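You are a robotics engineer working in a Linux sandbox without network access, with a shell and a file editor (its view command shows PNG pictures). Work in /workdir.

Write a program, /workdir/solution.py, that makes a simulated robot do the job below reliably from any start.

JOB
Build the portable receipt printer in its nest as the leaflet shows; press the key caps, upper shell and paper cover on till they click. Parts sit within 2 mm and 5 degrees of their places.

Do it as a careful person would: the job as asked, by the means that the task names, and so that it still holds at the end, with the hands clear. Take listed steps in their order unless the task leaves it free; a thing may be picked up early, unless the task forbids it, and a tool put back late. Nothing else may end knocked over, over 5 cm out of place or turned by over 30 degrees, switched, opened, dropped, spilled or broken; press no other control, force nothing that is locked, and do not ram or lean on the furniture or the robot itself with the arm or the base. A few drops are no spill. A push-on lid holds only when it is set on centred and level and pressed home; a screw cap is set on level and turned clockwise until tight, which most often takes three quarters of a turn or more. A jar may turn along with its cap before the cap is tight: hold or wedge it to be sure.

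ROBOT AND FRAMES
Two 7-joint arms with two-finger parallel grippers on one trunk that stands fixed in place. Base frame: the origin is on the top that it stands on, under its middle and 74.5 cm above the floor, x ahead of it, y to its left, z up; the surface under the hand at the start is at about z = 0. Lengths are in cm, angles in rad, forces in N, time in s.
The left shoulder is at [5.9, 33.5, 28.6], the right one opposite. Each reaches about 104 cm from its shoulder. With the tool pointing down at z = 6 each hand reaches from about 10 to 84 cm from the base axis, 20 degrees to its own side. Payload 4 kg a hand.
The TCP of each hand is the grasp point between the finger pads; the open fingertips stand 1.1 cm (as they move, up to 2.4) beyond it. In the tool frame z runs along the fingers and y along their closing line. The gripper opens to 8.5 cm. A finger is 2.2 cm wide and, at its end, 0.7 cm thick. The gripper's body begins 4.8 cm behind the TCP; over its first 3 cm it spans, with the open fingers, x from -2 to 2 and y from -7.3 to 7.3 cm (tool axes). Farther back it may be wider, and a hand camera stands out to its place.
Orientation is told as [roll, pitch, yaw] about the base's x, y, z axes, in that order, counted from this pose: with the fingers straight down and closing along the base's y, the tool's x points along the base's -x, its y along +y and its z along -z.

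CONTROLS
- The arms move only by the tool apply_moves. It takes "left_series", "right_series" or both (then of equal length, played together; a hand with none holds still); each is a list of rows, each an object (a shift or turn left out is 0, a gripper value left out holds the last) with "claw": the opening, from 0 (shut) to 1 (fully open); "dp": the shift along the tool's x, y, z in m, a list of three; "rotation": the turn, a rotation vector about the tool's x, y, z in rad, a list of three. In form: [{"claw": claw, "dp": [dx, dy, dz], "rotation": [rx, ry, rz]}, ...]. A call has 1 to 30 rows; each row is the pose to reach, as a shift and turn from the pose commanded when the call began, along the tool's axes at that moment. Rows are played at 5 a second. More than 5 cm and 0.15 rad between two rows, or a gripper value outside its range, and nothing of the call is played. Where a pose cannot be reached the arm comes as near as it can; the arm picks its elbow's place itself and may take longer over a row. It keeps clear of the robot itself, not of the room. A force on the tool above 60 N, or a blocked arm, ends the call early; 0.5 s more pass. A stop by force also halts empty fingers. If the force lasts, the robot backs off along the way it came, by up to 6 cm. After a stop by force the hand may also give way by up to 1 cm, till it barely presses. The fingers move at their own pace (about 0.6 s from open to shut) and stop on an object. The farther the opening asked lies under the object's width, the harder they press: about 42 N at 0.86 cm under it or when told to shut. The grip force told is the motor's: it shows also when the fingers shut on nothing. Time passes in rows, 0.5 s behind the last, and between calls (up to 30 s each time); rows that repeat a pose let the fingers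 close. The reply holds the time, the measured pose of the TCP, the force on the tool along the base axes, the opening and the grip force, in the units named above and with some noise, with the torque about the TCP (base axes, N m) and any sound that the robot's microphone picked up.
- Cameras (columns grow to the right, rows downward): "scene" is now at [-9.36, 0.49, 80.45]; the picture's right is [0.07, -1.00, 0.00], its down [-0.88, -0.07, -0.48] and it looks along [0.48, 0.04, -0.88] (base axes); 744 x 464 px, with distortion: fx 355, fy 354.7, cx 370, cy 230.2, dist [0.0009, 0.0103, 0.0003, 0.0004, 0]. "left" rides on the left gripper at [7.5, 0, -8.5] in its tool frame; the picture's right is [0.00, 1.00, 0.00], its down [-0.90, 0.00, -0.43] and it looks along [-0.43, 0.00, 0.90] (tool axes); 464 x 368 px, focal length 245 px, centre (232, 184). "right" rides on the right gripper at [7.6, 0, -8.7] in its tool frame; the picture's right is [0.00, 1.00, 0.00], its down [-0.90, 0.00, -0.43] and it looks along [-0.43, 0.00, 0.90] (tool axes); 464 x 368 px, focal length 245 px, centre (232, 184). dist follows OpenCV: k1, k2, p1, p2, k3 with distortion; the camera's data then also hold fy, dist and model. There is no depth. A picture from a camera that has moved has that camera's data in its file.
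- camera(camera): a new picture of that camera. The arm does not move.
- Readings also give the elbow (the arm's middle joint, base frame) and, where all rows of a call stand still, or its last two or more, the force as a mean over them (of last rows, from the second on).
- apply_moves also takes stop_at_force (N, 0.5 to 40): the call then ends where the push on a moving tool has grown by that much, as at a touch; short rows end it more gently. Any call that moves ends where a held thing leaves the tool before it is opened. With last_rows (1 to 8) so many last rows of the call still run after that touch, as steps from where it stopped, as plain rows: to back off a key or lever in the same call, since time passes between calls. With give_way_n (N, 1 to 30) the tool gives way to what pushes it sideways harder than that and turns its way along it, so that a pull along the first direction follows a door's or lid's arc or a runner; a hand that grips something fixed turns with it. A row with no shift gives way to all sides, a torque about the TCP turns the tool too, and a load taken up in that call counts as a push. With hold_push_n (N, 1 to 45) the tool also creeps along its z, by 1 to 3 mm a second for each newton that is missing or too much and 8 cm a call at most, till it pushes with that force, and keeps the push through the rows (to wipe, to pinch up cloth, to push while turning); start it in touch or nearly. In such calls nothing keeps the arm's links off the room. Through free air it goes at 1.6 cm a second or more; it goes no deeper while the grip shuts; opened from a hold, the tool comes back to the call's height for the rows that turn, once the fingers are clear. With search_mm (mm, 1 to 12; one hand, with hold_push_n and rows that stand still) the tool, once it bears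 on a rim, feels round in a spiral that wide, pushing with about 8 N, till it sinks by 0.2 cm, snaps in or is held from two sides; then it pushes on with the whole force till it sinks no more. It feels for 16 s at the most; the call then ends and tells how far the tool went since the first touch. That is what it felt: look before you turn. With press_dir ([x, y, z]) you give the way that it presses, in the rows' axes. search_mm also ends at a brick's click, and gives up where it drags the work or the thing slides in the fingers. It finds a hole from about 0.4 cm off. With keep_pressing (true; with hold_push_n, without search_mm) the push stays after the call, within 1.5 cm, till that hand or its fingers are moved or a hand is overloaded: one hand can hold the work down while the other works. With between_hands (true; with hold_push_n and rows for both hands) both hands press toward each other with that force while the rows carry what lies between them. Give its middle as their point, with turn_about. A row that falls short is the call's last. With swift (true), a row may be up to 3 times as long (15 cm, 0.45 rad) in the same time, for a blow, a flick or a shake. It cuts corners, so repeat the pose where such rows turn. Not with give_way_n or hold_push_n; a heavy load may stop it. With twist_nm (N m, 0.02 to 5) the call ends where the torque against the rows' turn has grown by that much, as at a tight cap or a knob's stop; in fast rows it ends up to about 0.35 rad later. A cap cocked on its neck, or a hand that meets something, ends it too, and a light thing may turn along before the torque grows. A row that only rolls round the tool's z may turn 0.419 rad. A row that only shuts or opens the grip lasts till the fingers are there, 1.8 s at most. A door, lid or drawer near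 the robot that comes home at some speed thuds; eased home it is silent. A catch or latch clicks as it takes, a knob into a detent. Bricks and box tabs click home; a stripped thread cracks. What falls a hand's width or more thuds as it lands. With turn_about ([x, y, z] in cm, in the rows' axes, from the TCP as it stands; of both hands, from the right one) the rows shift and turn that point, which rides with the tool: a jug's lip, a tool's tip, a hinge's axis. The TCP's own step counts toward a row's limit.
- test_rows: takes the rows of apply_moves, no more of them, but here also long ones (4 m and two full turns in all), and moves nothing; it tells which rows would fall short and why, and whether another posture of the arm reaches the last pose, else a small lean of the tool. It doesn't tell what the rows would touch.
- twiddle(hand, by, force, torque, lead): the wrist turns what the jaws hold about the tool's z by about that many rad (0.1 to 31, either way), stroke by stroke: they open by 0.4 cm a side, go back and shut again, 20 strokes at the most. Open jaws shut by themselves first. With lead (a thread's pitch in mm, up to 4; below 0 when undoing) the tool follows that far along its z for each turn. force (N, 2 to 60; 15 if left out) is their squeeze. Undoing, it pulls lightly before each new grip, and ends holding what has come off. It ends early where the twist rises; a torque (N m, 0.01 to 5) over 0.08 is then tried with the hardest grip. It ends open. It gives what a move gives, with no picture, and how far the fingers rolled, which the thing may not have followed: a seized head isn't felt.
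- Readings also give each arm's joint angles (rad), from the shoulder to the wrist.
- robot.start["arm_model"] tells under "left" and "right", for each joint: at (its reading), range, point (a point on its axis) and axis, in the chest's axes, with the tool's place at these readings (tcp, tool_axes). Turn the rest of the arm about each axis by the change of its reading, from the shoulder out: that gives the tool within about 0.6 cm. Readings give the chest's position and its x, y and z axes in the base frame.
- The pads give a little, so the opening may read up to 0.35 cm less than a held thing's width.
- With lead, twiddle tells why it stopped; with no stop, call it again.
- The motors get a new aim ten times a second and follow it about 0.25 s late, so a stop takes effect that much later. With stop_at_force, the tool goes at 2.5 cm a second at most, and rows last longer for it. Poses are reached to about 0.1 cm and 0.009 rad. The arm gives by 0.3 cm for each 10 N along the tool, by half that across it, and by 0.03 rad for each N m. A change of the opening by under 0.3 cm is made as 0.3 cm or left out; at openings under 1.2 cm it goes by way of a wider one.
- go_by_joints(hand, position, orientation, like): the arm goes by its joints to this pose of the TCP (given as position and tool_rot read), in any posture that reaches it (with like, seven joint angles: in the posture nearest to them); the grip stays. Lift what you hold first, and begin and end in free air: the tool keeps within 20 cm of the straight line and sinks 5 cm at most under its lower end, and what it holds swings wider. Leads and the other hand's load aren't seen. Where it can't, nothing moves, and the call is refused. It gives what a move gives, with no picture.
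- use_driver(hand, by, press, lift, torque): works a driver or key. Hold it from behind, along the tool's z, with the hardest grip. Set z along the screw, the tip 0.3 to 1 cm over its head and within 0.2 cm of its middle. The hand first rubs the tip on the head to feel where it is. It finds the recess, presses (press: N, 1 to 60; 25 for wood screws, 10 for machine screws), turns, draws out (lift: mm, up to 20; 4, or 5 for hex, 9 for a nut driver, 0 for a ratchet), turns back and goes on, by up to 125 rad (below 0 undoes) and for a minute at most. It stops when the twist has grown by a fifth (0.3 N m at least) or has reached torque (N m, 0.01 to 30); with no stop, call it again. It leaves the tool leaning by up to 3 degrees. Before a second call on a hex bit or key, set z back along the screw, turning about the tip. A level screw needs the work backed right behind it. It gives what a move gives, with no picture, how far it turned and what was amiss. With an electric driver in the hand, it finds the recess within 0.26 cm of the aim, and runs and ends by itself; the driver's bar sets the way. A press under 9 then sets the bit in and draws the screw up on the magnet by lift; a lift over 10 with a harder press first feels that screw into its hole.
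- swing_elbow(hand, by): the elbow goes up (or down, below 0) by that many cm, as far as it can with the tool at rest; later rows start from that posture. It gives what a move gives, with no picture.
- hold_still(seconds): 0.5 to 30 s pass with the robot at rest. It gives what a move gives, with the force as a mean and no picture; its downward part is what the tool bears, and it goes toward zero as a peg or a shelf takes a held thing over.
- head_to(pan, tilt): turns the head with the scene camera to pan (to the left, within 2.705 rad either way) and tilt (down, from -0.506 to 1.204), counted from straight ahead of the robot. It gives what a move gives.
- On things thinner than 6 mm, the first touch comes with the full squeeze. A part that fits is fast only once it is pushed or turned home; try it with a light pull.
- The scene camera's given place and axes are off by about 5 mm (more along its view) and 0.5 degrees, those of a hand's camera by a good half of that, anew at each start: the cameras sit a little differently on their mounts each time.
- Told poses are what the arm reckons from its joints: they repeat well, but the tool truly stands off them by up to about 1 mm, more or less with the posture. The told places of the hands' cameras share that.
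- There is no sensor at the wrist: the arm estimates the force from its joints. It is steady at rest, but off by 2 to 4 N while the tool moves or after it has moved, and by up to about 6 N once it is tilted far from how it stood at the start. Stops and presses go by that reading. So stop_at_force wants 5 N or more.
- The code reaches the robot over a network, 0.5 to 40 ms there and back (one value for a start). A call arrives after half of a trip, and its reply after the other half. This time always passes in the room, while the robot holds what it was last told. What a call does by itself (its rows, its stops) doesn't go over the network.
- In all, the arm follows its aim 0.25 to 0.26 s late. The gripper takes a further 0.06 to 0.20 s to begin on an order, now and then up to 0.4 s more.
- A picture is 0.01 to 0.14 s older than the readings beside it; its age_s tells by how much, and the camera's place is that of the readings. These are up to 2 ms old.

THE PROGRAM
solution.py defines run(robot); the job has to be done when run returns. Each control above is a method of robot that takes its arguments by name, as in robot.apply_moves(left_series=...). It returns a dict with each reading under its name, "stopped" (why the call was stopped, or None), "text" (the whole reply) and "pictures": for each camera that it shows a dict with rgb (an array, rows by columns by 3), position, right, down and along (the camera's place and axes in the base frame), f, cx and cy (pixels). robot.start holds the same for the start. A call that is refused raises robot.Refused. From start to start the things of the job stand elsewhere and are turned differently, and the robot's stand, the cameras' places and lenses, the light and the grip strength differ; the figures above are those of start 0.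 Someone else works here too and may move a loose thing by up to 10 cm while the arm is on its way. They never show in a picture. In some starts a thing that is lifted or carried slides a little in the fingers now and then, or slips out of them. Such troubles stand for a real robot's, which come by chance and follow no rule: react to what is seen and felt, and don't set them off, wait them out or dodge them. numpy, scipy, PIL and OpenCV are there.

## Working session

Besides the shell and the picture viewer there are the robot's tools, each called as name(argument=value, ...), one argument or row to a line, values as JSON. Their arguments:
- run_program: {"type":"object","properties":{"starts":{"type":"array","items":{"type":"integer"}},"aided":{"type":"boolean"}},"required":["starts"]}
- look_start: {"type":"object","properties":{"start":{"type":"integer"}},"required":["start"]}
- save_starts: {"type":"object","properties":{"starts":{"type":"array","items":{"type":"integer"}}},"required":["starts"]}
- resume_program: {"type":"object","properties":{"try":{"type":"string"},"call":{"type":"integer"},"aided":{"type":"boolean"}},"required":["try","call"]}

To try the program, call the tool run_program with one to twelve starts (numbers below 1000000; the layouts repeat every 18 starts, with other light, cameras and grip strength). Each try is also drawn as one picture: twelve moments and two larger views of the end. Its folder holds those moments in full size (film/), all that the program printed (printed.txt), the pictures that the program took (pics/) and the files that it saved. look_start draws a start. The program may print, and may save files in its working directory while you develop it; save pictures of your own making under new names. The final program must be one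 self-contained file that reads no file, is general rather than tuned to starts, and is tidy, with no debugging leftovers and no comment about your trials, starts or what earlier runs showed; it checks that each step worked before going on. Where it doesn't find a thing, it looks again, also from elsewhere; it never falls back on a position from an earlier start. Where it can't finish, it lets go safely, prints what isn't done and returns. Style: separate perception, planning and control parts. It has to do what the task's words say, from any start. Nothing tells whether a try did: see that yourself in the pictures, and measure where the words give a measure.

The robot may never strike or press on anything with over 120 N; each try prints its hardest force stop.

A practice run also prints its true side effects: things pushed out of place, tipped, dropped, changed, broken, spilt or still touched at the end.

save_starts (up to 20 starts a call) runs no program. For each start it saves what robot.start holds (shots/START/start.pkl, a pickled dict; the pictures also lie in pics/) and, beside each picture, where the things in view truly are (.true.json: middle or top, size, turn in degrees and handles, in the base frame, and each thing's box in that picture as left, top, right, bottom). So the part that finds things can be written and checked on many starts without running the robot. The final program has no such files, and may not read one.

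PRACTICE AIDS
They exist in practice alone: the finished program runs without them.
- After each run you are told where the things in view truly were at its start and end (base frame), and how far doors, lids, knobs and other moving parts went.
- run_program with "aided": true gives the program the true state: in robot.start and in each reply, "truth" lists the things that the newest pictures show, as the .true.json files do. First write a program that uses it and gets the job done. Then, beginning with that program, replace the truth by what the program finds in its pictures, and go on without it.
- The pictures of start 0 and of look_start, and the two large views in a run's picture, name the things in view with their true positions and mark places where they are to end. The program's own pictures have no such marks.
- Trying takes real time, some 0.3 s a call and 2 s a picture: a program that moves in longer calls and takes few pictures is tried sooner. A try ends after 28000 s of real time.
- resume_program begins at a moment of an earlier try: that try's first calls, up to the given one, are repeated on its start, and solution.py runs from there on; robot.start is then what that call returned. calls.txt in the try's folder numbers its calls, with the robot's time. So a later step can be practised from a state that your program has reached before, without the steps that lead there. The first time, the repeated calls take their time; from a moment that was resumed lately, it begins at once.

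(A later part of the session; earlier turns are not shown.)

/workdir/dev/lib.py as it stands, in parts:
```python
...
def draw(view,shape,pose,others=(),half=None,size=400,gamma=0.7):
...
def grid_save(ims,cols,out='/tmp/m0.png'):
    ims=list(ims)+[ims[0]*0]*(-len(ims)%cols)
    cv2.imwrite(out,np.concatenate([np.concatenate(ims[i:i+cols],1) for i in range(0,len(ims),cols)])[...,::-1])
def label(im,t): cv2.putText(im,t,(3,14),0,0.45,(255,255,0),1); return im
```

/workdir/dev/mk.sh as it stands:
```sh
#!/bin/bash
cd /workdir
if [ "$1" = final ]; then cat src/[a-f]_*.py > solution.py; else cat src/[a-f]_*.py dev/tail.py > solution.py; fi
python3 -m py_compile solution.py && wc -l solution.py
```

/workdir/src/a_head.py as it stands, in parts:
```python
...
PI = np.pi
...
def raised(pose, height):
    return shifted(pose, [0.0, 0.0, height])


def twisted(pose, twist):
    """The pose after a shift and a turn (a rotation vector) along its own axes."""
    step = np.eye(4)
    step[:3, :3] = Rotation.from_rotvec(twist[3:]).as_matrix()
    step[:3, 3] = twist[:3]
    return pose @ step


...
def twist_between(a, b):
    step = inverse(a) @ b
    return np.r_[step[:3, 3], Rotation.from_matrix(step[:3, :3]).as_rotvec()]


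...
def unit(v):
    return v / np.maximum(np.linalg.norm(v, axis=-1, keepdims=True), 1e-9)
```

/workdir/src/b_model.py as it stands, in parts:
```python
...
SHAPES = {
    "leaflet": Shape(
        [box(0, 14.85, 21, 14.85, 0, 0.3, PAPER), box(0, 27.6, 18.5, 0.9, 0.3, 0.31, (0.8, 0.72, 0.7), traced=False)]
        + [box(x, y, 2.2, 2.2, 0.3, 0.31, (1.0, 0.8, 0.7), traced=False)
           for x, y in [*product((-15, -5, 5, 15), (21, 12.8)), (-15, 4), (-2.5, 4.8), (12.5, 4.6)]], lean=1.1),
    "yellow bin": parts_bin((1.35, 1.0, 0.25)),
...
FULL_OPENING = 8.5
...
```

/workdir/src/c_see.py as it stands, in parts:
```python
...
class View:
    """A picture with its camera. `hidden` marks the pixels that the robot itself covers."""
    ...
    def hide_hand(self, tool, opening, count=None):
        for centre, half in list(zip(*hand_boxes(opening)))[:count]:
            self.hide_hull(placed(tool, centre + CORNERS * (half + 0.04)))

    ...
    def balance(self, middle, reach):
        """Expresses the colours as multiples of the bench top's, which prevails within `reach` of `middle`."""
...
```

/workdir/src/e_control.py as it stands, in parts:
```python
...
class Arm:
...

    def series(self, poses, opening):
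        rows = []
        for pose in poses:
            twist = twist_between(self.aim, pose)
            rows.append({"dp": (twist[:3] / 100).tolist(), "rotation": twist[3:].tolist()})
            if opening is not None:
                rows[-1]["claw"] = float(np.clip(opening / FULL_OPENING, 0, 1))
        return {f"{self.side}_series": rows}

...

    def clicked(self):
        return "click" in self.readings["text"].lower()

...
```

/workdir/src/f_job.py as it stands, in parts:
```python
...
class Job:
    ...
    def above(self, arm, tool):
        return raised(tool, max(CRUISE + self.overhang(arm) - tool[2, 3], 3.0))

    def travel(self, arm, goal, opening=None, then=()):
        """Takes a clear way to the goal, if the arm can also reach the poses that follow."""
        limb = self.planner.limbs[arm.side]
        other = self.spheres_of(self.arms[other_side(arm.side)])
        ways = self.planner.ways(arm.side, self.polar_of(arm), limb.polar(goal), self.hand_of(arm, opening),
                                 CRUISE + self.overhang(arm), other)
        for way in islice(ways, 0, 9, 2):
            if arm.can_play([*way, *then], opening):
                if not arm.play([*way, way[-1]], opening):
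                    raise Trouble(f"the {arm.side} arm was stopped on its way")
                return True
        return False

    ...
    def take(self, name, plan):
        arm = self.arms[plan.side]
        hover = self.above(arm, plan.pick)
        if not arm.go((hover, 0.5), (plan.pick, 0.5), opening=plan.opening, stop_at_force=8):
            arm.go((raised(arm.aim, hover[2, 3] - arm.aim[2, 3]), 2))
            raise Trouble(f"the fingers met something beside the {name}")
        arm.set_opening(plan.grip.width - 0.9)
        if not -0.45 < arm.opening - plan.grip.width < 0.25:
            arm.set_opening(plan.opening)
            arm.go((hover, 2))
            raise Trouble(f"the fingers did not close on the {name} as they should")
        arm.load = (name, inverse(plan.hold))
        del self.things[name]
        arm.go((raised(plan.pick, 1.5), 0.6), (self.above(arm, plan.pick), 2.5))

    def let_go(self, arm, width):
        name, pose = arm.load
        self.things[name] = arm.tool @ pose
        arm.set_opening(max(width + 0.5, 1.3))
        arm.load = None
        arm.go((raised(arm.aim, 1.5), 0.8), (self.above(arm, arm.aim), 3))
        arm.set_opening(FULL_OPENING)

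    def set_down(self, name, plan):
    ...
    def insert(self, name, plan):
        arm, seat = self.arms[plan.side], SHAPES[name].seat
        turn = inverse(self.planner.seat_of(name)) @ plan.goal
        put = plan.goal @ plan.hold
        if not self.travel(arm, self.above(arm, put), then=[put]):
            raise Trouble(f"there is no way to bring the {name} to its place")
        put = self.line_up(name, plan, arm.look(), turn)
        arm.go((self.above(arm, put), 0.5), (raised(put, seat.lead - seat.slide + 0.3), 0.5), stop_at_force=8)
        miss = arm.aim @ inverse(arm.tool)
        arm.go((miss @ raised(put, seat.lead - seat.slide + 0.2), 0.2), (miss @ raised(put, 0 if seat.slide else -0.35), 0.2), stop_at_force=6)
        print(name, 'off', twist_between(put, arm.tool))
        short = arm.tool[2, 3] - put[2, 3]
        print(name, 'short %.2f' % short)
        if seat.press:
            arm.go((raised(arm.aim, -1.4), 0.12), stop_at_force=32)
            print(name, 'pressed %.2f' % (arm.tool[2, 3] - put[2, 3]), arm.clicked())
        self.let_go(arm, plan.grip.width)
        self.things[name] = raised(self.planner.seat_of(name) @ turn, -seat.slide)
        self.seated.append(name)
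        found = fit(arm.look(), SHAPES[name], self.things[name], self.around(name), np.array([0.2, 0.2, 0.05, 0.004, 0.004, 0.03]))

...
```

View /tmp/m0.png

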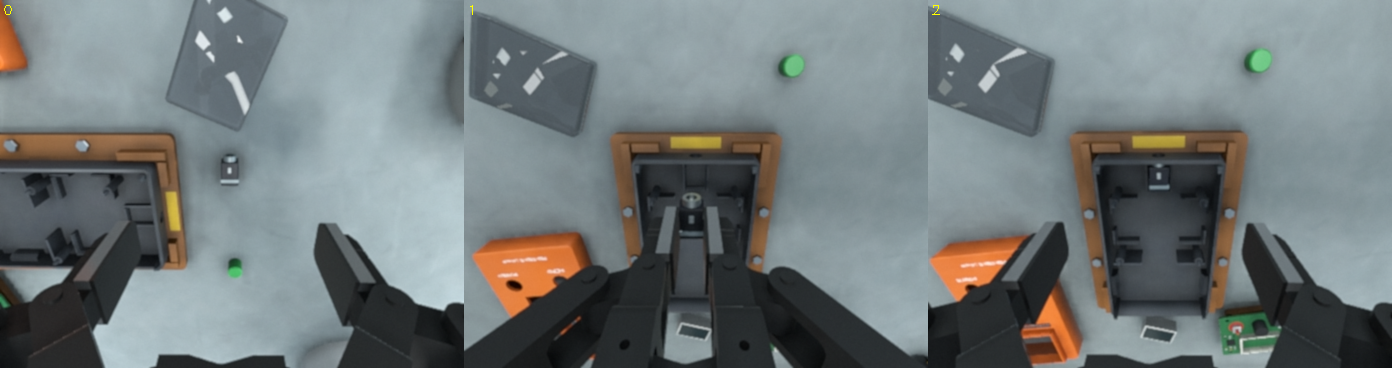

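```bash
cd /workdir; python3 - <<'E'
s=open('src/e_control.py').read()
a=s.index("    def series("); b=s.index("    def clicked(")
s=s[:a]+'''    def series(self, steps):
        """The rows for (pose, opening) steps, with turns that go on growing past half a turn."""
        rows, turn = [], np.zeros(3)
        for pose, opening in steps:
            twist = twist_between(self.aim, pose)
            turn = min((twist[3:] + 2 * PI * k * unit(twist[3:]) for k in (0, -1)), key=lambda t: np.linalg.norm(t - turn))
            if np.linalg.norm(turn) > 5.2:
                break
            rows.append({"dp": (twist[:3] / 100).tolist(), "rotation": turn.tolist()})
            if opening is not None:
                rows[-1]["claw"] = float(np.clip(opening / FULL_OPENING, 0, 1))
        return {f"{self.side}_series": rows}

    def play(self, steps, **options):
        """Goes through (pose, opening) steps. Tells whether it got to the last one without a stop."""
        for first in range(0, len(steps), 30):
            batch = steps[first:first + 30]
            reply = self.robot.apply_moves(**self.series(batch), **options)
            self.readings.update(reply)
            if reply["stopped"] or "out of reach" in reply["text"] or "hold_push_n" in options:
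                self.aim = self.tool
                return False
            self.aim = batch[-1][0]
        return True

    def can_play(self, steps):
        try:
            reply = self.robot.test_rows(**self.series(steps[::-1][::len(steps) // 30 + 1][::-1]))
        except self.robot.Refused:
            return True
        return "every row is in reach" in reply["text"]

    def go(self, *legs, **options):
        """Goes straight along each leg: (pose, longest step) or (pose, longest step, opening)."""
        steps, pose = [], self.aim
        for goal, step, *opening in legs:
            twist = twist_between(pose, goal)
            count = int(max(np.linalg.norm(twist[:3]) / step, np.linalg.norm(twist[3:]) / 0.135)) + 1
            steps += [(twisted(pose, twist * (k + 1) / count), opening[0] if opening else None) for k in range(count)]
            pose = goal
        return self.play(steps, **options)

    def set_opening(self, opening):
        return self.play([(self.aim, opening)] * 2)

'''+s[b:]
open('src/e_control.py','w').write(s)
s=open('src/f_job.py').read()
s=s.replace('''            if arm.can_play([*way, *then], opening):
                if not arm.play([*way, way[-1]], opening):''','''            if arm.can_play([(tool, opening) for tool in (*way, *then)]):
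                if not arm.play([(tool, opening) for tool in (*way, way[-1])]):''')
s=s.replace("arm.go((hover, 0.5), (plan.pick, 0.5), opening=plan.opening, stop_at_force=8)","arm.go((raised(plan.pick, 4), 0.5, plan.opening), (plan.pick, 0.5), stop_at_force=8)")
s=s.replace('''        arm.set_opening(max(width + 0.5, 1.3))
        arm.load = None
        arm.go((raised(arm.aim, 1.5), 0.8), (self.above(arm, arm.aim), 3))
        arm.set_opening(FULL_OPENING)
''','''        arm.load = None
        hover = self.above(arm, arm.aim)
        arm.go((arm.aim, 1, max(width + 0.5, 1.3)), (raised(arm.aim, 1.2), 0.7), (hover, 2.5), (hover, 1, FULL_OPENING))
''')
s=s.replace('''        if seat.press:
''','''        if short > 0.3 and not seat.press:
            arm.play([(arm.aim, None)] * 2, hold_push_n=10, search_mm=3)
            print(name, 'searched', twist_between(put, arm.tool), arm.readings['text'][:300])
        if seat.press:
''')
open('src/f_job.py','w').write(s)
E
dev/mk.sh
```

```text
1324 solution.py
```

resume_program(
  try="009_start1",
  call=60,
  aided=true,
)

```text
start 1: the program ran to its end; ended at 290 s after 140 calls; force stops 0; side effects: none; picture: runs/011_start1/film.png
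truly, at the start (base frame, cm): grey lower shell middle [26.1, 28.8, 1.4], turned 129.0 degrees; blue battery pack middle [26.1, 48.3, 1.0], turned 12.0 degrees; charging jack middle [19.1, 7.5, 0.6], turned -90.0 degrees; yellow-labelled printer module middle [53.4, 38.2, 1.6], turned 156.0 degrees; green control board middle [43.4, 21.0, 1.9], turned -80.0 degrees; display module middle [44.0, 10.8, 0.6], turned -108.0 degrees; white paper roll middle [29.7, -24.7, 1.5], turned -10.0 degrees; green key cap middle [18.6, 17.1, 0.6], turned 8.0 degrees; red key cap middle [24.4, -12.0, 0.6], turned 125.0 degrees; orange upper shell middle [39.9, -2.9, 1.3], turned -83.0 degrees; smoked paper cover middle [19.5, 0.3, 0.6], turned -113.0 degrees; roll cradle middle [31.8, -16.0, 0.6], turned -90.0 degrees; leaflet middle [62.9, 10.1, 13.3], turned -91.0 degrees; black parts bin middle [65.8, -39.0, 3.8], turned -90.0 degrees; yellow parts bin middle [65.8, 63.0, 3.8], turned -90.0 degrees
truly, at the end (base frame, cm): grey lower shell middle [31.8, 11.1, 2.2], turned -90.0 degrees; blue battery pack middle [29.7, 11.1, 2.0], turned -90.0 degrees; charging jack middle [25.8, 11.1, 1.6], turned 180.0 degrees; yellow-labelled printer module middle [36.1, 11.0, 2.7], turned 90.0 degrees; green control board middle [29.7, 11.1, 3.6], turned -90.0 degrees; display module middle [30.8, 11.0, 3.9], turned -90.0 degrees; white paper roll middle [36.8, 11.1, 2.9], turned 90.0 degrees; green key cap middle [28.2, 13.3, 4.2], turned -45.0 degrees; red key cap middle [24.8, -0.7, 0.7], turned 61.0 degrees; orange upper shell middle [32.0, 11.3, 4.2], turned -91.0 degrees; smoked paper cover middle [37.1, 11.1, 5.7], turned -92.0 degrees; board rest middle [43.4, 21.0, 0.7],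 turned -80.0 degrees; leaflet middle [62.9, 10.1, 13.3], turned -91.0 degrees; roll cradle middle [31.8, -16.0, 0.6], turned -90.0 degrees
jack off [ 0.08  0.02 -0.02  0.   -0.    0.  ]
jack short 0.02
battery off [-0.02 -0.01 -0.76  0.    0.    0.  ]
battery short 0.76
battery searched [ 0.13 -0.04 -0.11  0.01  0.03  0.  ] clock: 117.5
left_position: [29.55, 11.03, 4.64]
left_tool_rot: [-0.01, -0.009, 1.56]
left_wrist_force: [1.2, -0.4, -1.2]
left_mean force: [0.17, -1.01, 5.24]
left_moment: [0.09, 0.22, 0.01]
left_opening: 3.67
left_gripper_force: 29.8
left_joint angles: [0.258, 0.649, -0.691, 2.239, 0.873, 0.546, -0
printer module off [ 0.01 -0.06 -0.69 -0.    0.    0.  ]
printer module short 0.69
printer module searched [-0.1  -0.01  0.12 -0.   -0.01 -0.01] clock: 141.1
left_position: [35.07, 10.88, 4.94]
left_tool_rot: [0.003, -0.018, 0.007]
left_wrist_force: [-0.6, 0.6, -1.3]
left_mean force: [0.16, -0.5, 5.09]
left_moment: [-0.14, 0.05, 0.11]
left_opening: 7.13
left_gripper_force: 36.1
left_joint angles: [-0.04, 0.894, -1.082, 2.101, 1.117, 0.892, 1
board off [-0.06 -0.01 -0.01  0.    0.   -0.01]
board short 0.01
red cap off [ 0.09  0.01  0.22 -0.   -0.   -0.  ]
red cap short -0.22
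red cap pressed -0.91 False
green cap off [ 0.01 -0.    0.14 -0.   -0.    0.  ]
green cap short -0.14
green cap pressed -0.33 False
display off [ 0.02 -0.06 -0.26 -0.   -0.   -0.  ]
display short 0.26
upper shell off [ 0.06 -0.07 -0.67 -0.   -0.    0.  ]
upper shell short 0.67
upper shell pressed 0.48 False
roll off [ 0.05  0.05 -0.09 -0.    0.   -0.01]
roll short 0.09
cover off [ 0.09 -0.06 -0.69  0.   -0.   -0.01]
cover short 0.69
cover pressed 0.46 False
```

```bash
cd /workdir; cat runs/011_start1/log.txt | grep -v "err \[" | sed 's/; the commanded pose now.*got//; s/the force on the tool changed by as much as was asked/FORCE/; s/stop_at_force/saf/' | cut -c1-250 | sed -n 16,400p
```

```text
  [11] 90.8 l n7 {'saf': 6} [25.93, 11.0, 4.02] yaw -0.01 F [0.6, -1.3, 0.0] o 1.33 j3 -1.0 j7 1.1 stopped in row 7 (left hand): FORCE 
let_go left 
  [12] 93.4 l n6  [25.96, 10.96, 8.96] yaw -0.01 F [0.9, -1.0, -1.7] o 8.53 j3 -1.2 j7 1.3  
  [13] picture left #2
      fit jack q0.38 n14 [ 0.05 -0.02  0.  ] [0.  0.  0.2] vs truth [-0.01 -0.15  0.02] -0.1
==== battery at call 73
approach battery
  [15] 99.2 l n26  [26.04, 48.26, 9.22] yaw -2.93 F [1.1, -0.9, -1.7] o 8.53 j3 -0.4 j7 0.1  
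  [16] picture left #3
      fit battery q0.62 n27 [ 0.   -0.18 -0.01] [-0.  -0.  -0.5] vs truth [ 0.04 -0.18 -0.05] -0.5
take battery left cost 3.1 grip [0.   0.   1.15 1.57 3.7 ] open 5.5 final True
  [17] 102.5 l n13 {'saf': 8} [26.06, 48.1, 3.57] yaw -2.94 F [2.0, -0.2, -2.0] o 5.51 j3 -0.2 j7 -0.1  
  [18] 103.8 l n2  [26.07, 48.11, 3.61] yaw -2.94 F [0.5, -1.0, -1.5] o 3.67 j3 -0.2 j7 -0.1  
  [19] 105.5 l n6  [26.07, 48.1, 10.21] yaw -2.94 F [0.6, 0.5, -3.8] o 3.67 j3 -0.4 j7 0.1  
insert battery left cost 3.1 grip [0.   0.   1.15 1.57 3.7 ] open 5.5 final True
  [21] 109.2 l n15  [29.6, 10.81, 9.99] yaw 1.57 F [0.2, -0.5, -3.1] o 3.67 j3 -0.9 j7 0.1  
  [22] picture left #4
      fit battery q0.79 n17 [-0.39 -0.01 -0.03] [ 0.   2.1 -0.1] vs truth [ 0.01 -0.33  0.1 ] 179.9
      fit lower shell q0.78 n86 [-0.08 -0.07  0.03] [-0.   0.  -0.2] vs truth [-0.08 -0.12 -0.21] -0.5
  [23] 112.0 l n10 {'saf': 8} [29.56, 11.16, 5.67] yaw 1.57 F [0.9, 0.5, -2.4] o 3.67 j3 -0.7 j7 -0.0  
  [24] 113.5 l n8 {'saf': 6} [29.52, 11.15, 5.29] yaw 1.56 F [1.5, -2.0, 0.1] o 3.67 j3 -0.7 j7 -0.0 stopped in row 5 (left hand): FORCE 
  [25] 117.5 l n2 {'hold_push_n': 10, 'search_mm': 3} [29.55, 11.03, 4.64] yaw 1.56 F [1.2, -0.4, -1.2] o 3.67 j3 -0.7 j7 -0.1 stopped in row 2 (left hand): it sank and bears again, or is held from two sides; the commanded pose is now the measured on
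let_go left 
  [26] 119.8 l n6  [29.53, 11.06, 8.99] yaw 1.56 F [0.6, -1.4, -1.9] o 8.53 j3 -0.8 j7 0.1  
  [27] picture left #5
      fit battery q0.86 n27 [-0.1  -0.09  0.  ] [ 0.   0.1 -0.3] vs truth [ 0.01 -0.2   0.03] -179.7
==== printer module at call 87
approach printer module
  [29] 122.9 l n12  [53.14, 37.63, 8.91] yaw 1.16 F [1.0, 0.0, -1.5] o 8.53 j3 -1.0 j7 1.4  
  [30] picture left #6
      fit printer module q0.55 n40 [-0.08  0.15  0.  ] [-0.  -0.   0.1] vs truth [-0.02 -0.24 -0.01] 0.1
take printer module left cost 0.7 grip [0.   0.6  2.35 0.   7.1 ] open 8.5 final True
  [31] 125.7 l n11 {'saf': 8} [53.1, 37.48, 3.87] yaw 1.16 F [-0.3, -1.2, -1.2] o 8.53 j3 -0.9 j7 1.3  
  [32] 127.5 l n2  [53.1, 37.47, 3.9] yaw 1.16 F [-0.5, -1.4, -0.3] o 7.13 j3 -0.9 j7 1.3  
  [33] 129.2 l n6  [53.1, 37.49, 10.52] yaw 1.16 F [0.0, -0.5, -2.4] o 7.13 j3 -1.0 j7 1.4  
insert printer module left cost 0.7 grip [0.   0.6  2.35 0.   7.1 ] open 8.5 final True
  [35] 132.2 l n12  [35.2, 10.85, 10.51] yaw -0.00 F [1.5, -1.8, -1.0] o 7.13 j3 -1.2 j7 1.6  
  [36] picture left #7
      fit printer module q0.61 n39 [-0.1  -0.26 -0.02] [ 0.6 -0.   0.1] vs truth [-0.01 -0.15 -0.1 ] 0.9
      fit lower shell q0.84 n93 [0.08 0.   0.01] [-0.   0.   0.4] vs truth [-0.08 -0.2  -0.2 ] -0.1
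  [37] 134.8 l n9 {'saf': 8} [34.99, 10.85, 6.97] yaw -0.00 F [0.1, -0.4, 1.2] o 7.13 j3 -1.1 j7 1.5  
  [38] 137.6 l n13 {'saf': 6} [34.95, 10.83, 5.75] yaw -0.00 F [0.4, -1.4, -0.4] o 7.13 j3 -1.1 j7 1.4 stopped in row 11 (left hand): FORCE 
  [39] 141.1 l n2 {'hold_push_n': 10, 'search_mm': 3} [35.07, 10.88, 4.94] yaw 0.01 F [-0.6, 0.6, -1.3] o 7.13 j3 -1.1 j7 1.4 stopped in row 2 (left hand): it sank and bears again, or is held from two sides; the commanded pose is now the measured one
let_go left 
  [40] 143.2 l n6  [35.11, 10.85, 8.98] yaw 0.01 F [1.3, -0.7, -3.2] o 8.5 j3 -1.2 j7 1.5  
  [41] picture left #8
      fit printer module q0.69 n40 [-0.05 -0.09  0.04] [ 0.  -0.   0.2] vs truth [-0.01 -0.16  0.01] 0.1
==== board at call 101
approach board
  [43] 144.7 l n4  [43.41, 21.05, 9.0] yaw 0.18 F [-0.1, -1.4, 0.0] o 8.5 j3 -1.2 j7 1.7  
  [44] picture left #9
      fit board q0.57 n123 [ 0.27 -0.    0.02] [ 0.1 -0.  -0.8] vs truth [ 0.04 -0.26 -0.03] -0.8
take board left cost 1.6 grip [ 0.    0.   -0.35  0.    7.6 ] open 8.5 final True
  [45] 148.5 l n15 {'saf': 8} [43.47, 20.69, 2.42] yaw 0.16 F [1.2, -1.1, -0.5] o 8.5 j3 -1.0 j7 1.6  
  [46] 150.2 l n2  [43.48, 20.68, 2.46] yaw 0.16 F [1.3, -0.7, -0.4] o 7.6 j3 -1.0 j7 1.6  
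  [47] 151.9 l n6  [43.45, 20.72, 9.01] yaw 0.16 F [1.6, 0.1, -3.2] o 7.6 j3 -1.2 j7 1.7  
insert board left cost 1.6 grip [ 0.    0.   -0.35  0.    7.6 ] open 8.5 final True
  [49] 153.4 l n5  [29.57, 10.81, 8.95] yaw 0.00 F [1.2, -2.0, -1.5] o 7.6 j3 -1.2 j7 1.4  
  [50] picture left #10
      fit board q0.51 n110 [ 0.14 -0.06  0.05] [ 1.1  0.2 -0.1] vs truth [-0.   -0.13  0.04] 0.0
      fit lower shell q0.69 n56 [-0.03  0.    0.  ] [-0.   0.   0.3] vs truth [-0.08 -0.17 -0.2 ] 0.2
  [51] 156.1 l n9 {'saf': 8} [29.68, 11.01, 5.02] yaw 0.00 F [1.1, -0.1, -1.3] o 7.6 j3 -1.1 j7 1.3  
  [52] 158.2 l n7 {'saf': 6} [29.76, 10.96, 4.21] yaw 0.01 F [1.3, -0.9, -0.4] o 7.6 j3 -1.1 j7 1.3 stopped in row 7 (left hand): FORCE 
let_go left 
  [53] 160.7 l n6  [29.74, 10.91, 8.98] yaw 0.01 F [2.3, -0.4, -0.8] o 8.53 j3 -1.2 j7 1.4  
  [54] picture left #11
      fit board q0.81 n122 [ 0.04 -0.09  0.16] [0.2 0.  0.2] vs truth [-0.17 -0.12  0.26] -0.6
==== red cap at call 114
approach red cap
park right 
  [56] 163.6 r n6  [33.41, -38.58, 18.05] yaw 1.20 F [-1.4, -0.3, 1.1] o 8.53 j3 1.0 j7 -1.5  
  [58] 165.5 l n7  [24.28, -12.02, 8.89] yaw -0.57 F [2.5, -0.6, -1.5] o 8.53 j3 -1.2 j7 1.7  
  [59] picture left #12
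      fit red cap q0.79 n17 [-0.11  0.05 -0.  ] [-0.  0.  0.] vs truth [ 0.02 -0.12  0.02] -0.0
take red cap left cost 1.7 grip [0.   0.   0.55 0.   1.3 ] open 3.1 final True
  [60] 169.6 l n14 {'saf': 8} [24.35, -12.17, 2.91] yaw -0.57 F [1.6, -1.0, -0.9] o 3.13 j3 -1.1 j7 1.7  
  [61] 170.9 l n2  [24.35, -12.17, 2.9] yaw -0.57 F [1.7, -0.7, -1.5] o 1.3 j3 -1.1 j7 1.7  
  [62] 172.6 l n6  [24.39, -12.12, 9.58] yaw -0.57 F [-0.7, -1.7, -2.8] o 1.3 j3 -1.2 j7 1.7  
insert red cap left cost 1.7 grip [0.   0.   0.55 0.   1.3 ] open 3.1 final True
  [64] 176.6 l n17  [28.11, 8.61, 9.65] yaw 1.57 F [0.6, -1.2, -0.9] o 1.3 j3 -0.8 j7 0.1  
  [65] picture left #13
      fit red cap q0.50 n6 [-0.01  0.02  0.  ] [ 0.1 -0.  -0. ] vs truth [ 0.01 -0.01 -0.37] -68.0
      fit board q0.72 n65 [0.18 0.08 0.01] [0. 0. 0.] vs truth [ 0.   -0.26  0.11] -0.7
  [66] 178.5 l n6 {'saf': 8} [28.18, 8.48, 7.55] yaw 1.57 F [1.7, -1.1, 0.2] o 1.3 j3 -0.7 j7 0.1  
  [67] 180.4 l n7 {'saf': 6} [28.2, 8.36, 6.48] yaw 1.58 F [1.1, -1.0, 3.2] o 1.3 j3 -0.7 j7 0.0  
  [68] 183.3 l n12 {'saf': 32} [28.33, 8.06, 5.79] yaw 1.57 F [-0.8, -2.7, 22.5] o 1.3 j3 -0.7 j7 -0.0  
let_go left 
  [69] 187.3 l n6  [28.21, 8.37, 9.01] yaw 1.57 F [-0.2, -0.2, -0.7] o 8.53 j3 -0.8 j7 0.1  
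  [70] picture left #14
      fit red cap q0.20 n18 [ 0.09 -0.13  0.01] [ 0. -0. -0.] vs truth [3.32 9.26 3.68] 119.3
==== green cap at call 130
approach green cap
park left 
  [72] 190.6 l n11  [22.63, 39.93, 26.02] yaw 2.82 F [0.8, -1.9, -0.1] o 8.53 j3 -0.4 j7 1.0  
  [74] 194.5 r n16  [18.56, 17.08, 8.98] yaw 2.49 F [-0.7, -0.5, -1.1] o 8.53 j3 0.4 j7 -1.7  
  [75] picture right #15
      fit green cap q0.84 n17 [ 0.06  0.13 -0.  ] [-0.  0. -0.] vs truth [0.04 0.13 0.02] -0.0
take green cap right cost 1.7 grip [0.   0.   0.55 0.   1.3 ] open 3.1 final True
  [76] 198.2 r n14 {'saf': 8} [18.66, 17.2, 2.93] yaw 2.49 F [-0.9, -1.2, -0.2] o 3.13 j3 0.3 j7 -1.7  
  [77] 199.5 r n2  [18.66, 17.19, 2.93] yaw 2.49 F [-0.9, -1.0, -0.2] o 1.3 j3 0.3 j7 -1.7  
  [78] 201.3 r n6  [18.63, 17.2, 9.59] yaw 2.49 F [-0.2, -1.2, -0.9] o 1.3 j3 0.4 j7 -1.7  
insert green cap right cost 1.7 grip [0.   0.   0.55 0.   1.3 ] open 3.1 final True
  [80] 203.4 r n8  [28.19, 12.87, 9.66] yaw 1.58 F [-1.4, 0.5, -1.2] o 1.3 j3 0.6 j7 -2.3  
  [81] picture right #16
      fit green cap q0.78 n7 [ 0.03 -0.07 -0.  ] [-0.9 -0.   0. ] vs truth [-0.04  0.14 -0.06] -134.6
      fit board q0.72 n104 [-0.46 -0.    0.  ] [ 0.  -0.  -0.2] vs truth [0.   0.1  0.11] 0.0
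  [82] 205.4 r n6 {'saf': 8} [28.23, 13.28, 7.53] yaw 1.57 F [0.2, -0.5, 0.3] o 1.3 j3 0.6 j7 -2.3  
  [83] 207.3 r n7 {'saf': 6} [28.24, 13.25, 6.57] yaw 1.57 F [-0.5, -1.6, 5.1] o 1.3 j3 0.6 j7 -2.3  
  [84] 210.2 r n12 {'saf': 32} [28.29, 13.36, 6.38] yaw 1.57 F [-3.7, -5.5, 27.3] o 1.3 j3 0.6 j7 -2.3  
let_go right 
  [85] 213.6 r n6  [28.25, 13.28, 8.99] yaw 1.57 F [-1.1, 0.6, -1.4] o 8.53 j3 0.6 j7 -2.3  
  [86] picture right #17
      fit green cap q0.75 n10 [-0.05  0.12 -0.01] [-0.  0.  0.] vs truth [-0.05 -0.03  0.18] -135.0
==== display at call 146
approach display
  [88] 216.5 r n11  [44.04, 10.78, 8.91] yaw 2.82 F [-1.2, -0.1, -0.2] o 8.53 j3 0.3 j7 -1.0  
  [89] picture right #18
      fit display q0.82 n20 [-0.15  0.01  0.01] [-0.   0.   0.5] vs truth [0.06 0.13 0.01] 0.5
take display right cost 2.7 grip [0.  0.  0.6 0.  3.4] open 5.2 final True
  [90] 219.9 r n14 {'saf': 8} [44.05, 10.96, 2.81] yaw 2.83 F [-0.4, -0.3, -0.3] o 5.26 j3 0.2 j7 -1.0  
  [91] 221.7 r n2  [44.05, 10.97, 2.82] yaw 2.83 F [-1.0, 0.3, -0.3] o 3.38 j3 0.2 j7 -1.0  
  [92] 223.4 r n6  [44.08, 10.95, 9.48] yaw 2.83 F [0.5, 0.1, -2.9] o 3.38 j3 0.3 j7 -1.0  
insert display right cost 2.7 grip [0.  0.  0.6 0.  3.4] open 5.2 final True
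  [94] 224.9 r n4  [30.77, 11.11, 9.44] yaw 3.14 F [-0.4, -1.8, -0.2] o 3.38 j3 0.2 j7 -0.9  
  [95] picture right #19
      fit display q0.46 n11 [-0.   -0.11  0.  ] [-0.6  0.   0.1] vs truth [-0.14  0.11 -0.14] -0.1
      fit board q0.62 n51 [-0.06  0.15  0.01] [-0.  -0.   0.6] vs truth [0.05 0.16 0.12] 0.7
  [96] 226.9 r n6 {'saf': 8} [31.01, 11.16, 7.04] yaw -3.14 F [0.2, 0.5, 0.3] o 3.38 j3 0.2 j7 -0.9  
  [97] 228.8 r n7 {'saf': 6} [31.05, 11.23, 6.47] yaw -3.13 F [-0.4, -0.8, -0.6] o 3.38 j3 0.2 j7 -0.9 stopped in row 7 (right hand): FORCE 
let_go right 
  [98] 230.9 r n5  [31.04, 11.17, 9.46] yaw -3.13 F [-2.3, -1.3, -2.5] o 8.5 j3 0.2 j7 -0.9  
  [99] picture right #20
      fit display q0.65 n18 [ 0.1  -0.02  0.02] [-0.  -0.  -0.2] vs truth [-0.07  0.07 -0.15] -1.5
==== upper shell at call 159
approach upper shell
  [101] 232.8 r n6  [43.34, -2.59, 9.09] yaw -3.02 F [-0.8, -0.6, 0.0] o 8.5 j3 0.1 j7 -0.5  
  [102] picture right #21
      fit upper shell q0.41 n79 [-0.09 -0.16  0.01] [-0.  -0.  -0.7] vs truth [-0.17  0.07 -0.02] -0.7
take upper shell right cost 1.5 grip [0.   3.5  1.92 0.   6.44] open 8.2 final True
  [103] 235.9 r n12 {'saf': 8} [43.15, -2.5, 3.74] yaw -3.03 F [-1.5, -0.9, -1.0] o 8.5 j3 0.1 j7 -0.4  
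  [104] 237.2 r n2  [43.22, -2.5, 3.81] yaw -3.03 F [-0.4, -1.3, 1.0] o 6.48 j3 0.1 j7 -0.4  
  [105] 238.9 r n6  [43.18, -2.55, 10.34] yaw -3.03 F [-0.3, -0.6, -2.1] o 6.48 j3 0.1 j7 -0.5  
insert upper shell right cost 1.5 grip [0.   3.5  1.92 0.   6.44] open 8.2 final True
  [107] 240.4 r n5  [35.39, 11.18, 10.37] yaw -3.13 F [0.5, -1.2, -0.3] o 6.48 j3 0.2 j7 -0.9  
  [108] picture right #22
      fit upper shell q0.64 n40 [0.02 0.18 0.11] [-1.7  0.   0.2] vs truth [0.01 0.03 0.24] -0.2
      fit lower shell q0.60 n13 [-0.27  0.02 -0.  ] [ 0.  -0.  -2.7] vs truth [ 0.16  0.36 -0.18] -2.0
  [109] 242.5 r n6 {'saf': 8} [35.15, 11.26, 8.31] yaw 3.10 F [-1.1, -2.5, -0.8] o 6.48 j3 0.2 j7 -0.9  
  [110] 245.3 r n13 {'saf': 6} [35.21, 11.42, 7.04] yaw 3.10 F [-1.2, 0.9, 1.3] o 6.48 j3 0.2 j7 -0.9 stopped in row 11 (right hand): FORCE 
  [111] 248.2 r n12 {'saf': 32} [35.29, 11.48, 6.85] yaw 3.10 F [-1.4, -2.4, 20.5] o 6.48 j3 0.2 j7 -0.9  
let_go right 
  [112] 250.6 r n5  [35.16, 11.38, 8.97] yaw 3.10 F [-1.7, -1.2, -0.6] o 8.53 j3 0.2 j7 -0.9  
  [113] picture right #23
      fit upper shell q0.39 n54 [-0.13 -0.12  0.01] [-0.   0.  -0.2] vs truth [-0.15  0.39 -0.35] -0.2
==== roll at call 173
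approach roll
  [115] 254.1 r n14  [29.69, -24.72, 8.79] yaw 1.40 F [0.5, -0.1, -0.8] o 8.53 j3 0.6 j7 -1.5  
  [116] picture right #24
      fit roll q0.62 n22 [ 0.   -0.14  0.  ] [ 0.  -0.   0.3] vs truth [-0.02 -0.14  0.  ] 0.3
take roll right cost 2.8 grip [0.  0.  2.3 0.  5.7] open 7.5 final True
  [117] 256.7 r n10 {'saf': 8} [29.66, -24.91, 3.99] yaw 1.40 F [-0.4, -0.6, 0.0] o 7.52 j3 0.3 j7 -1.3  
  [118] 258.5 r n2  [29.67, -24.91, 4.02] yaw 1.40 F [-0.2, -0.4, 0.4] o 5.69 j3 0.3 j7 -1.3  
  [119] 260.2 r n6  [29.69, -24.94, 10.69] yaw 1.40 F [0.0, -0.3, -1.6] o 5.69 j3 0.7 j7 -1.6  
insert roll right cost 2.8 grip [0.  0.  2.3 0.  5.7] open 7.5 final True
  [121] 263.6 r n14  [36.48, 11.25, 10.85] yaw 3.10 F [0.1, -0.7, -1.2] o 5.69 j3 0.2 j7 -0.9  
  [122] picture right #25
      fit roll q0.00 n2 [0. 0. 0.] [-0.  0.  0.] vs truth [ 0.19  0.07 -0.22] 179.9
      fit upper shell q0.32 n39 [ 0.38 -0.06  0.  ] [-0.  -0.   1.8] vs truth [-0.11 -0.12 -0.36] 1.8
  [123] 264.9 r n3 {'saf': 8} [36.52, 11.28, 9.83] yaw 3.10 F [-1.5, -0.9, -0.5] o 5.69 j3 0.2 j7 -0.9  
  [124] 268.2 r n14 {'saf': 6} [36.63, 11.23, 7.37] yaw 3.11 F [-1.2, -0.4, -0.5] o 5.69 j3 0.2 j7 -0.9  
let_go right 
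  [125] 270.1 r n5  [36.62, 11.23, 10.32] yaw 3.11 F [1.1, 0.2, -0.5] o 8.5 j3 0.2 j7 -0.9  
  [126] picture right #26
      fit roll q0.00 n0 [ 0.  0. -0.] [-0. -0.  0.] vs truth [-0.22  0.19  0.06] 178.0
==== cover at call 186
approach cover
  [128] 272.0 r n6  [19.4, 0.23, 8.78] yaw 2.74 F [-0.1, 0.3, -1.6] o 8.5 j3 0.3 j7 -1.4  
  [129] picture right #27
      fit cover q0.68 n17 [-0.17 -0.1  -0.  ] [-0.  -0.   0.4] vs truth [-0.03  0.2  -0.  ] 0.4
take cover right cost 1.5 grip [0.  0.  0.4 0.  7. ] open 8.5 final True
  [130] 275.7 r n15 {'saf': 8} [19.49, 0.43, 1.82] yaw 2.74 F [-0.7, -0.1, 0.2] o 8.5 j3 0.2 j7 -1.3  
  [131] 277.0 r n2  [19.49, 0.44, 1.82] yaw 2.75 F [-0.4, -1.2, 1.0] o 7.06 j3 0.2 j7 -1.3  
  [132] 278.8 r n6  [19.43, 0.46, 8.78] yaw 2.75 F [-0.6, -1.5, -1.0] o 7.06 j3 0.3 j7 -1.4  
insert cover right cost 1.5 grip [0.  0.  0.4 0.  7. ] open 8.5 final True
  [134] 280.5 r n6  [36.59, 11.22, 9.42] yaw 3.11 F [-1.0, -1.2, -1.0] o 7.06 j3 0.2 j7 -0.9  
  [135] picture right #28
      fit cover q0.73 n9 [ 0.05 -0.36  0.  ] [-0.1 -0.  -0.2] vs truth [-0.36  0.1  -0.24] -0.2
      fit upper shell q0.33 n16 [-0.02 -0.51  0.  ] [-0.  -0.  -1.2] vs truth [-0.54  0.29 -0.36] -2.2
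  [136] 282.2 r n5 {'saf': 8} [36.89, 11.28, 7.64] yaw 3.11 F [-0.2, -0.4, -0.5] o 7.06 j3 0.2 j7 -0.9  
  [137] 284.1 r n8 {'saf': 6} [37.04, 11.37, 7.21] yaw 3.12 F [-0.3, -1.2, 0.8] o 7.06 j3 0.2 j7 -0.8 stopped in row 7 (right hand): FORCE 
  [138] 287.0 r n12 {'saf': 32} [37.09, 11.38, 6.98] yaw 3.11 F [-4.2, -7.0, 21.5] o 6.98 j3 0.2 j7 -0.8  
let_go right 
  [139] 289.5 r n5  [36.96, 11.35, 8.97] yaw 3.12 F [-0.4, -0.7, -0.4] o 8.53 j3 0.2 j7 -0.9  
  [140] picture right #29
      fit cover q0.74 n17 [ 0.12 -0.24  0.03] [-0.   0.   0.4] vs truth [-0.76  0.08 -0.61] 0.3
END seated ['lower shell', 'jack', 'battery', 'printer module', 'board', 'red cap', 'green cap', 'display', 'upper shell', 'roll', 'cover'] clock 289.5 pics 30
```

View /workdir/runs/011_start1/film.png

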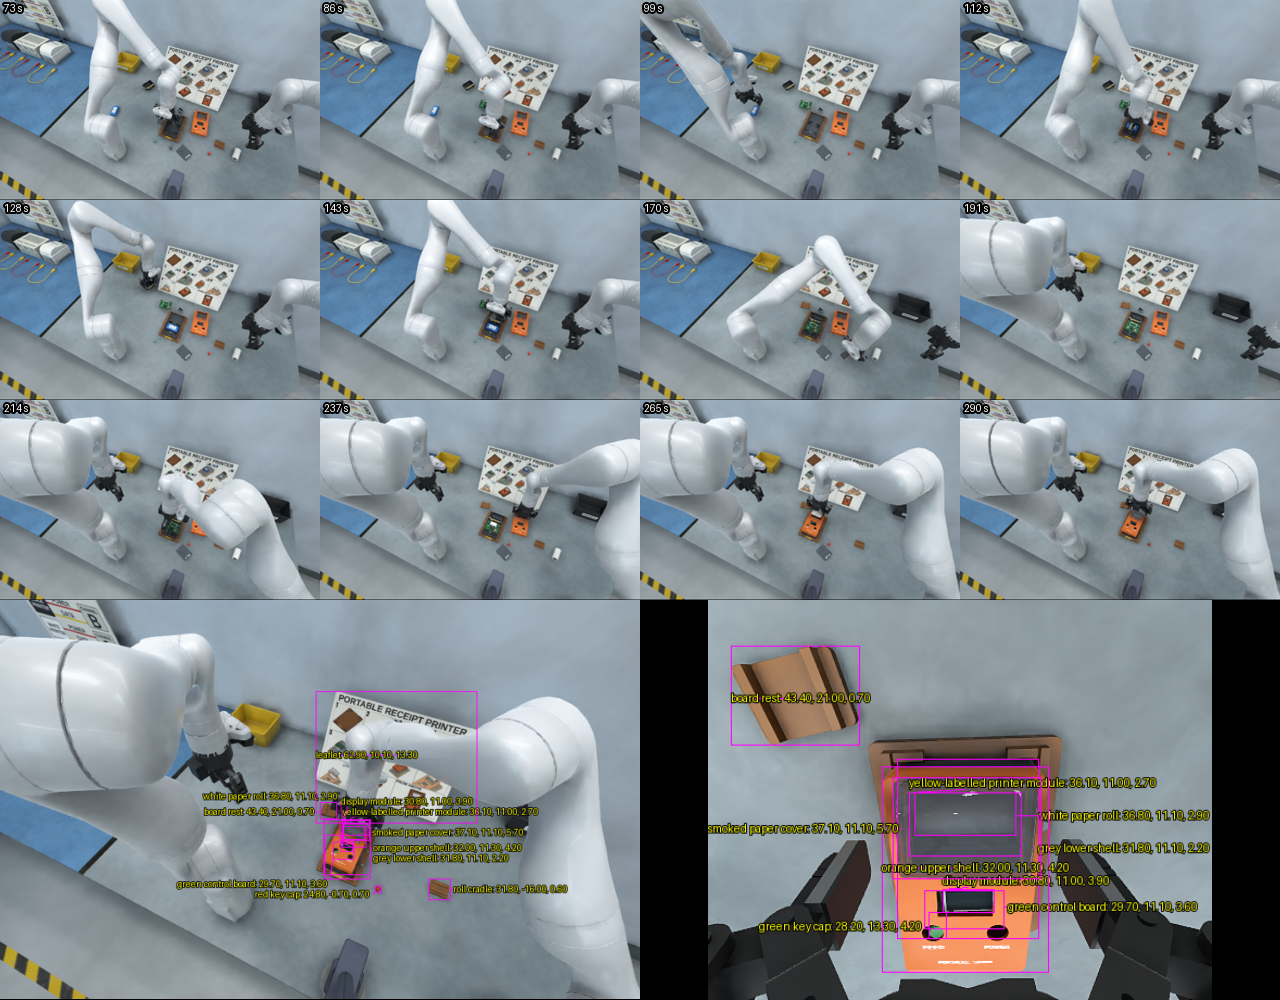

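```bash
cd /workdir; grep -A1 -E "^\s+\[(15|17|21|58|60|61|62|64|66)\]" runs/011_start1/log.txt | grep err; cat > dev/zoom.py <<'E'
exec(open('/workdir/dev/lib.py').read())
v=pickle.load(open(sys.argv[1]+'/views.pkl','rb'))
def view_of(r):
    V=View(r['pic'])
    if r['mount'] is not None: V.camera=twisted(V.camera,r['mount'])
    V.hide_hand(r['tool'],r['opening'],8); V.balance(r['tool'][:3,3],20); return V
ims=[]
for a in sys.argv[2:]:
    i,k=(a.split(':')+['0'])[:2]; r=v[int(i)]; V=view_of(r); n,g,p,q,o,_=r['fits'][int(k)]
    ims.append(label(draw(V,SHAPES[n],p,[(SHAPES[x],y) for x,y in o],half=max(2.2,np.linalg.norm(SHAPES[n].half)*1.25)),a+' '+n))
grid_save(ims,4)
E
python3 dev/zoom.py runs/011_start1 12 13 13:1 14 16 17 19 7 22 22:1 25 28
```

```text
        err [-0.06 -0.04  0.23] [ 0.    0.   -0.24]
        err [-0.08 -0.02  0.16] [ 0.   -0.01 -0.08]
        err [ 0.01  0.   -0.02] [ 0.03 -0.38 -0.3 ]
        err [-0.12 -0.02 -0.1 ] [-0.11 -0.17  0.22]
        err [-0.07 -0.05 -0.03] [-0.17  0.    0.1 ]
        err [-0.07 -0.05 -0.04] [-0.17  0.    0.1 ]
        err [-0.03  0.    0.03] [-0.17  0.    0.1 ]
        err [-0.03  0.   -0.04] [-0.06 -0.09  0.22]
        err [-0.03  0.03  0.  ] [-0.13 -0.06  0.24]
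```

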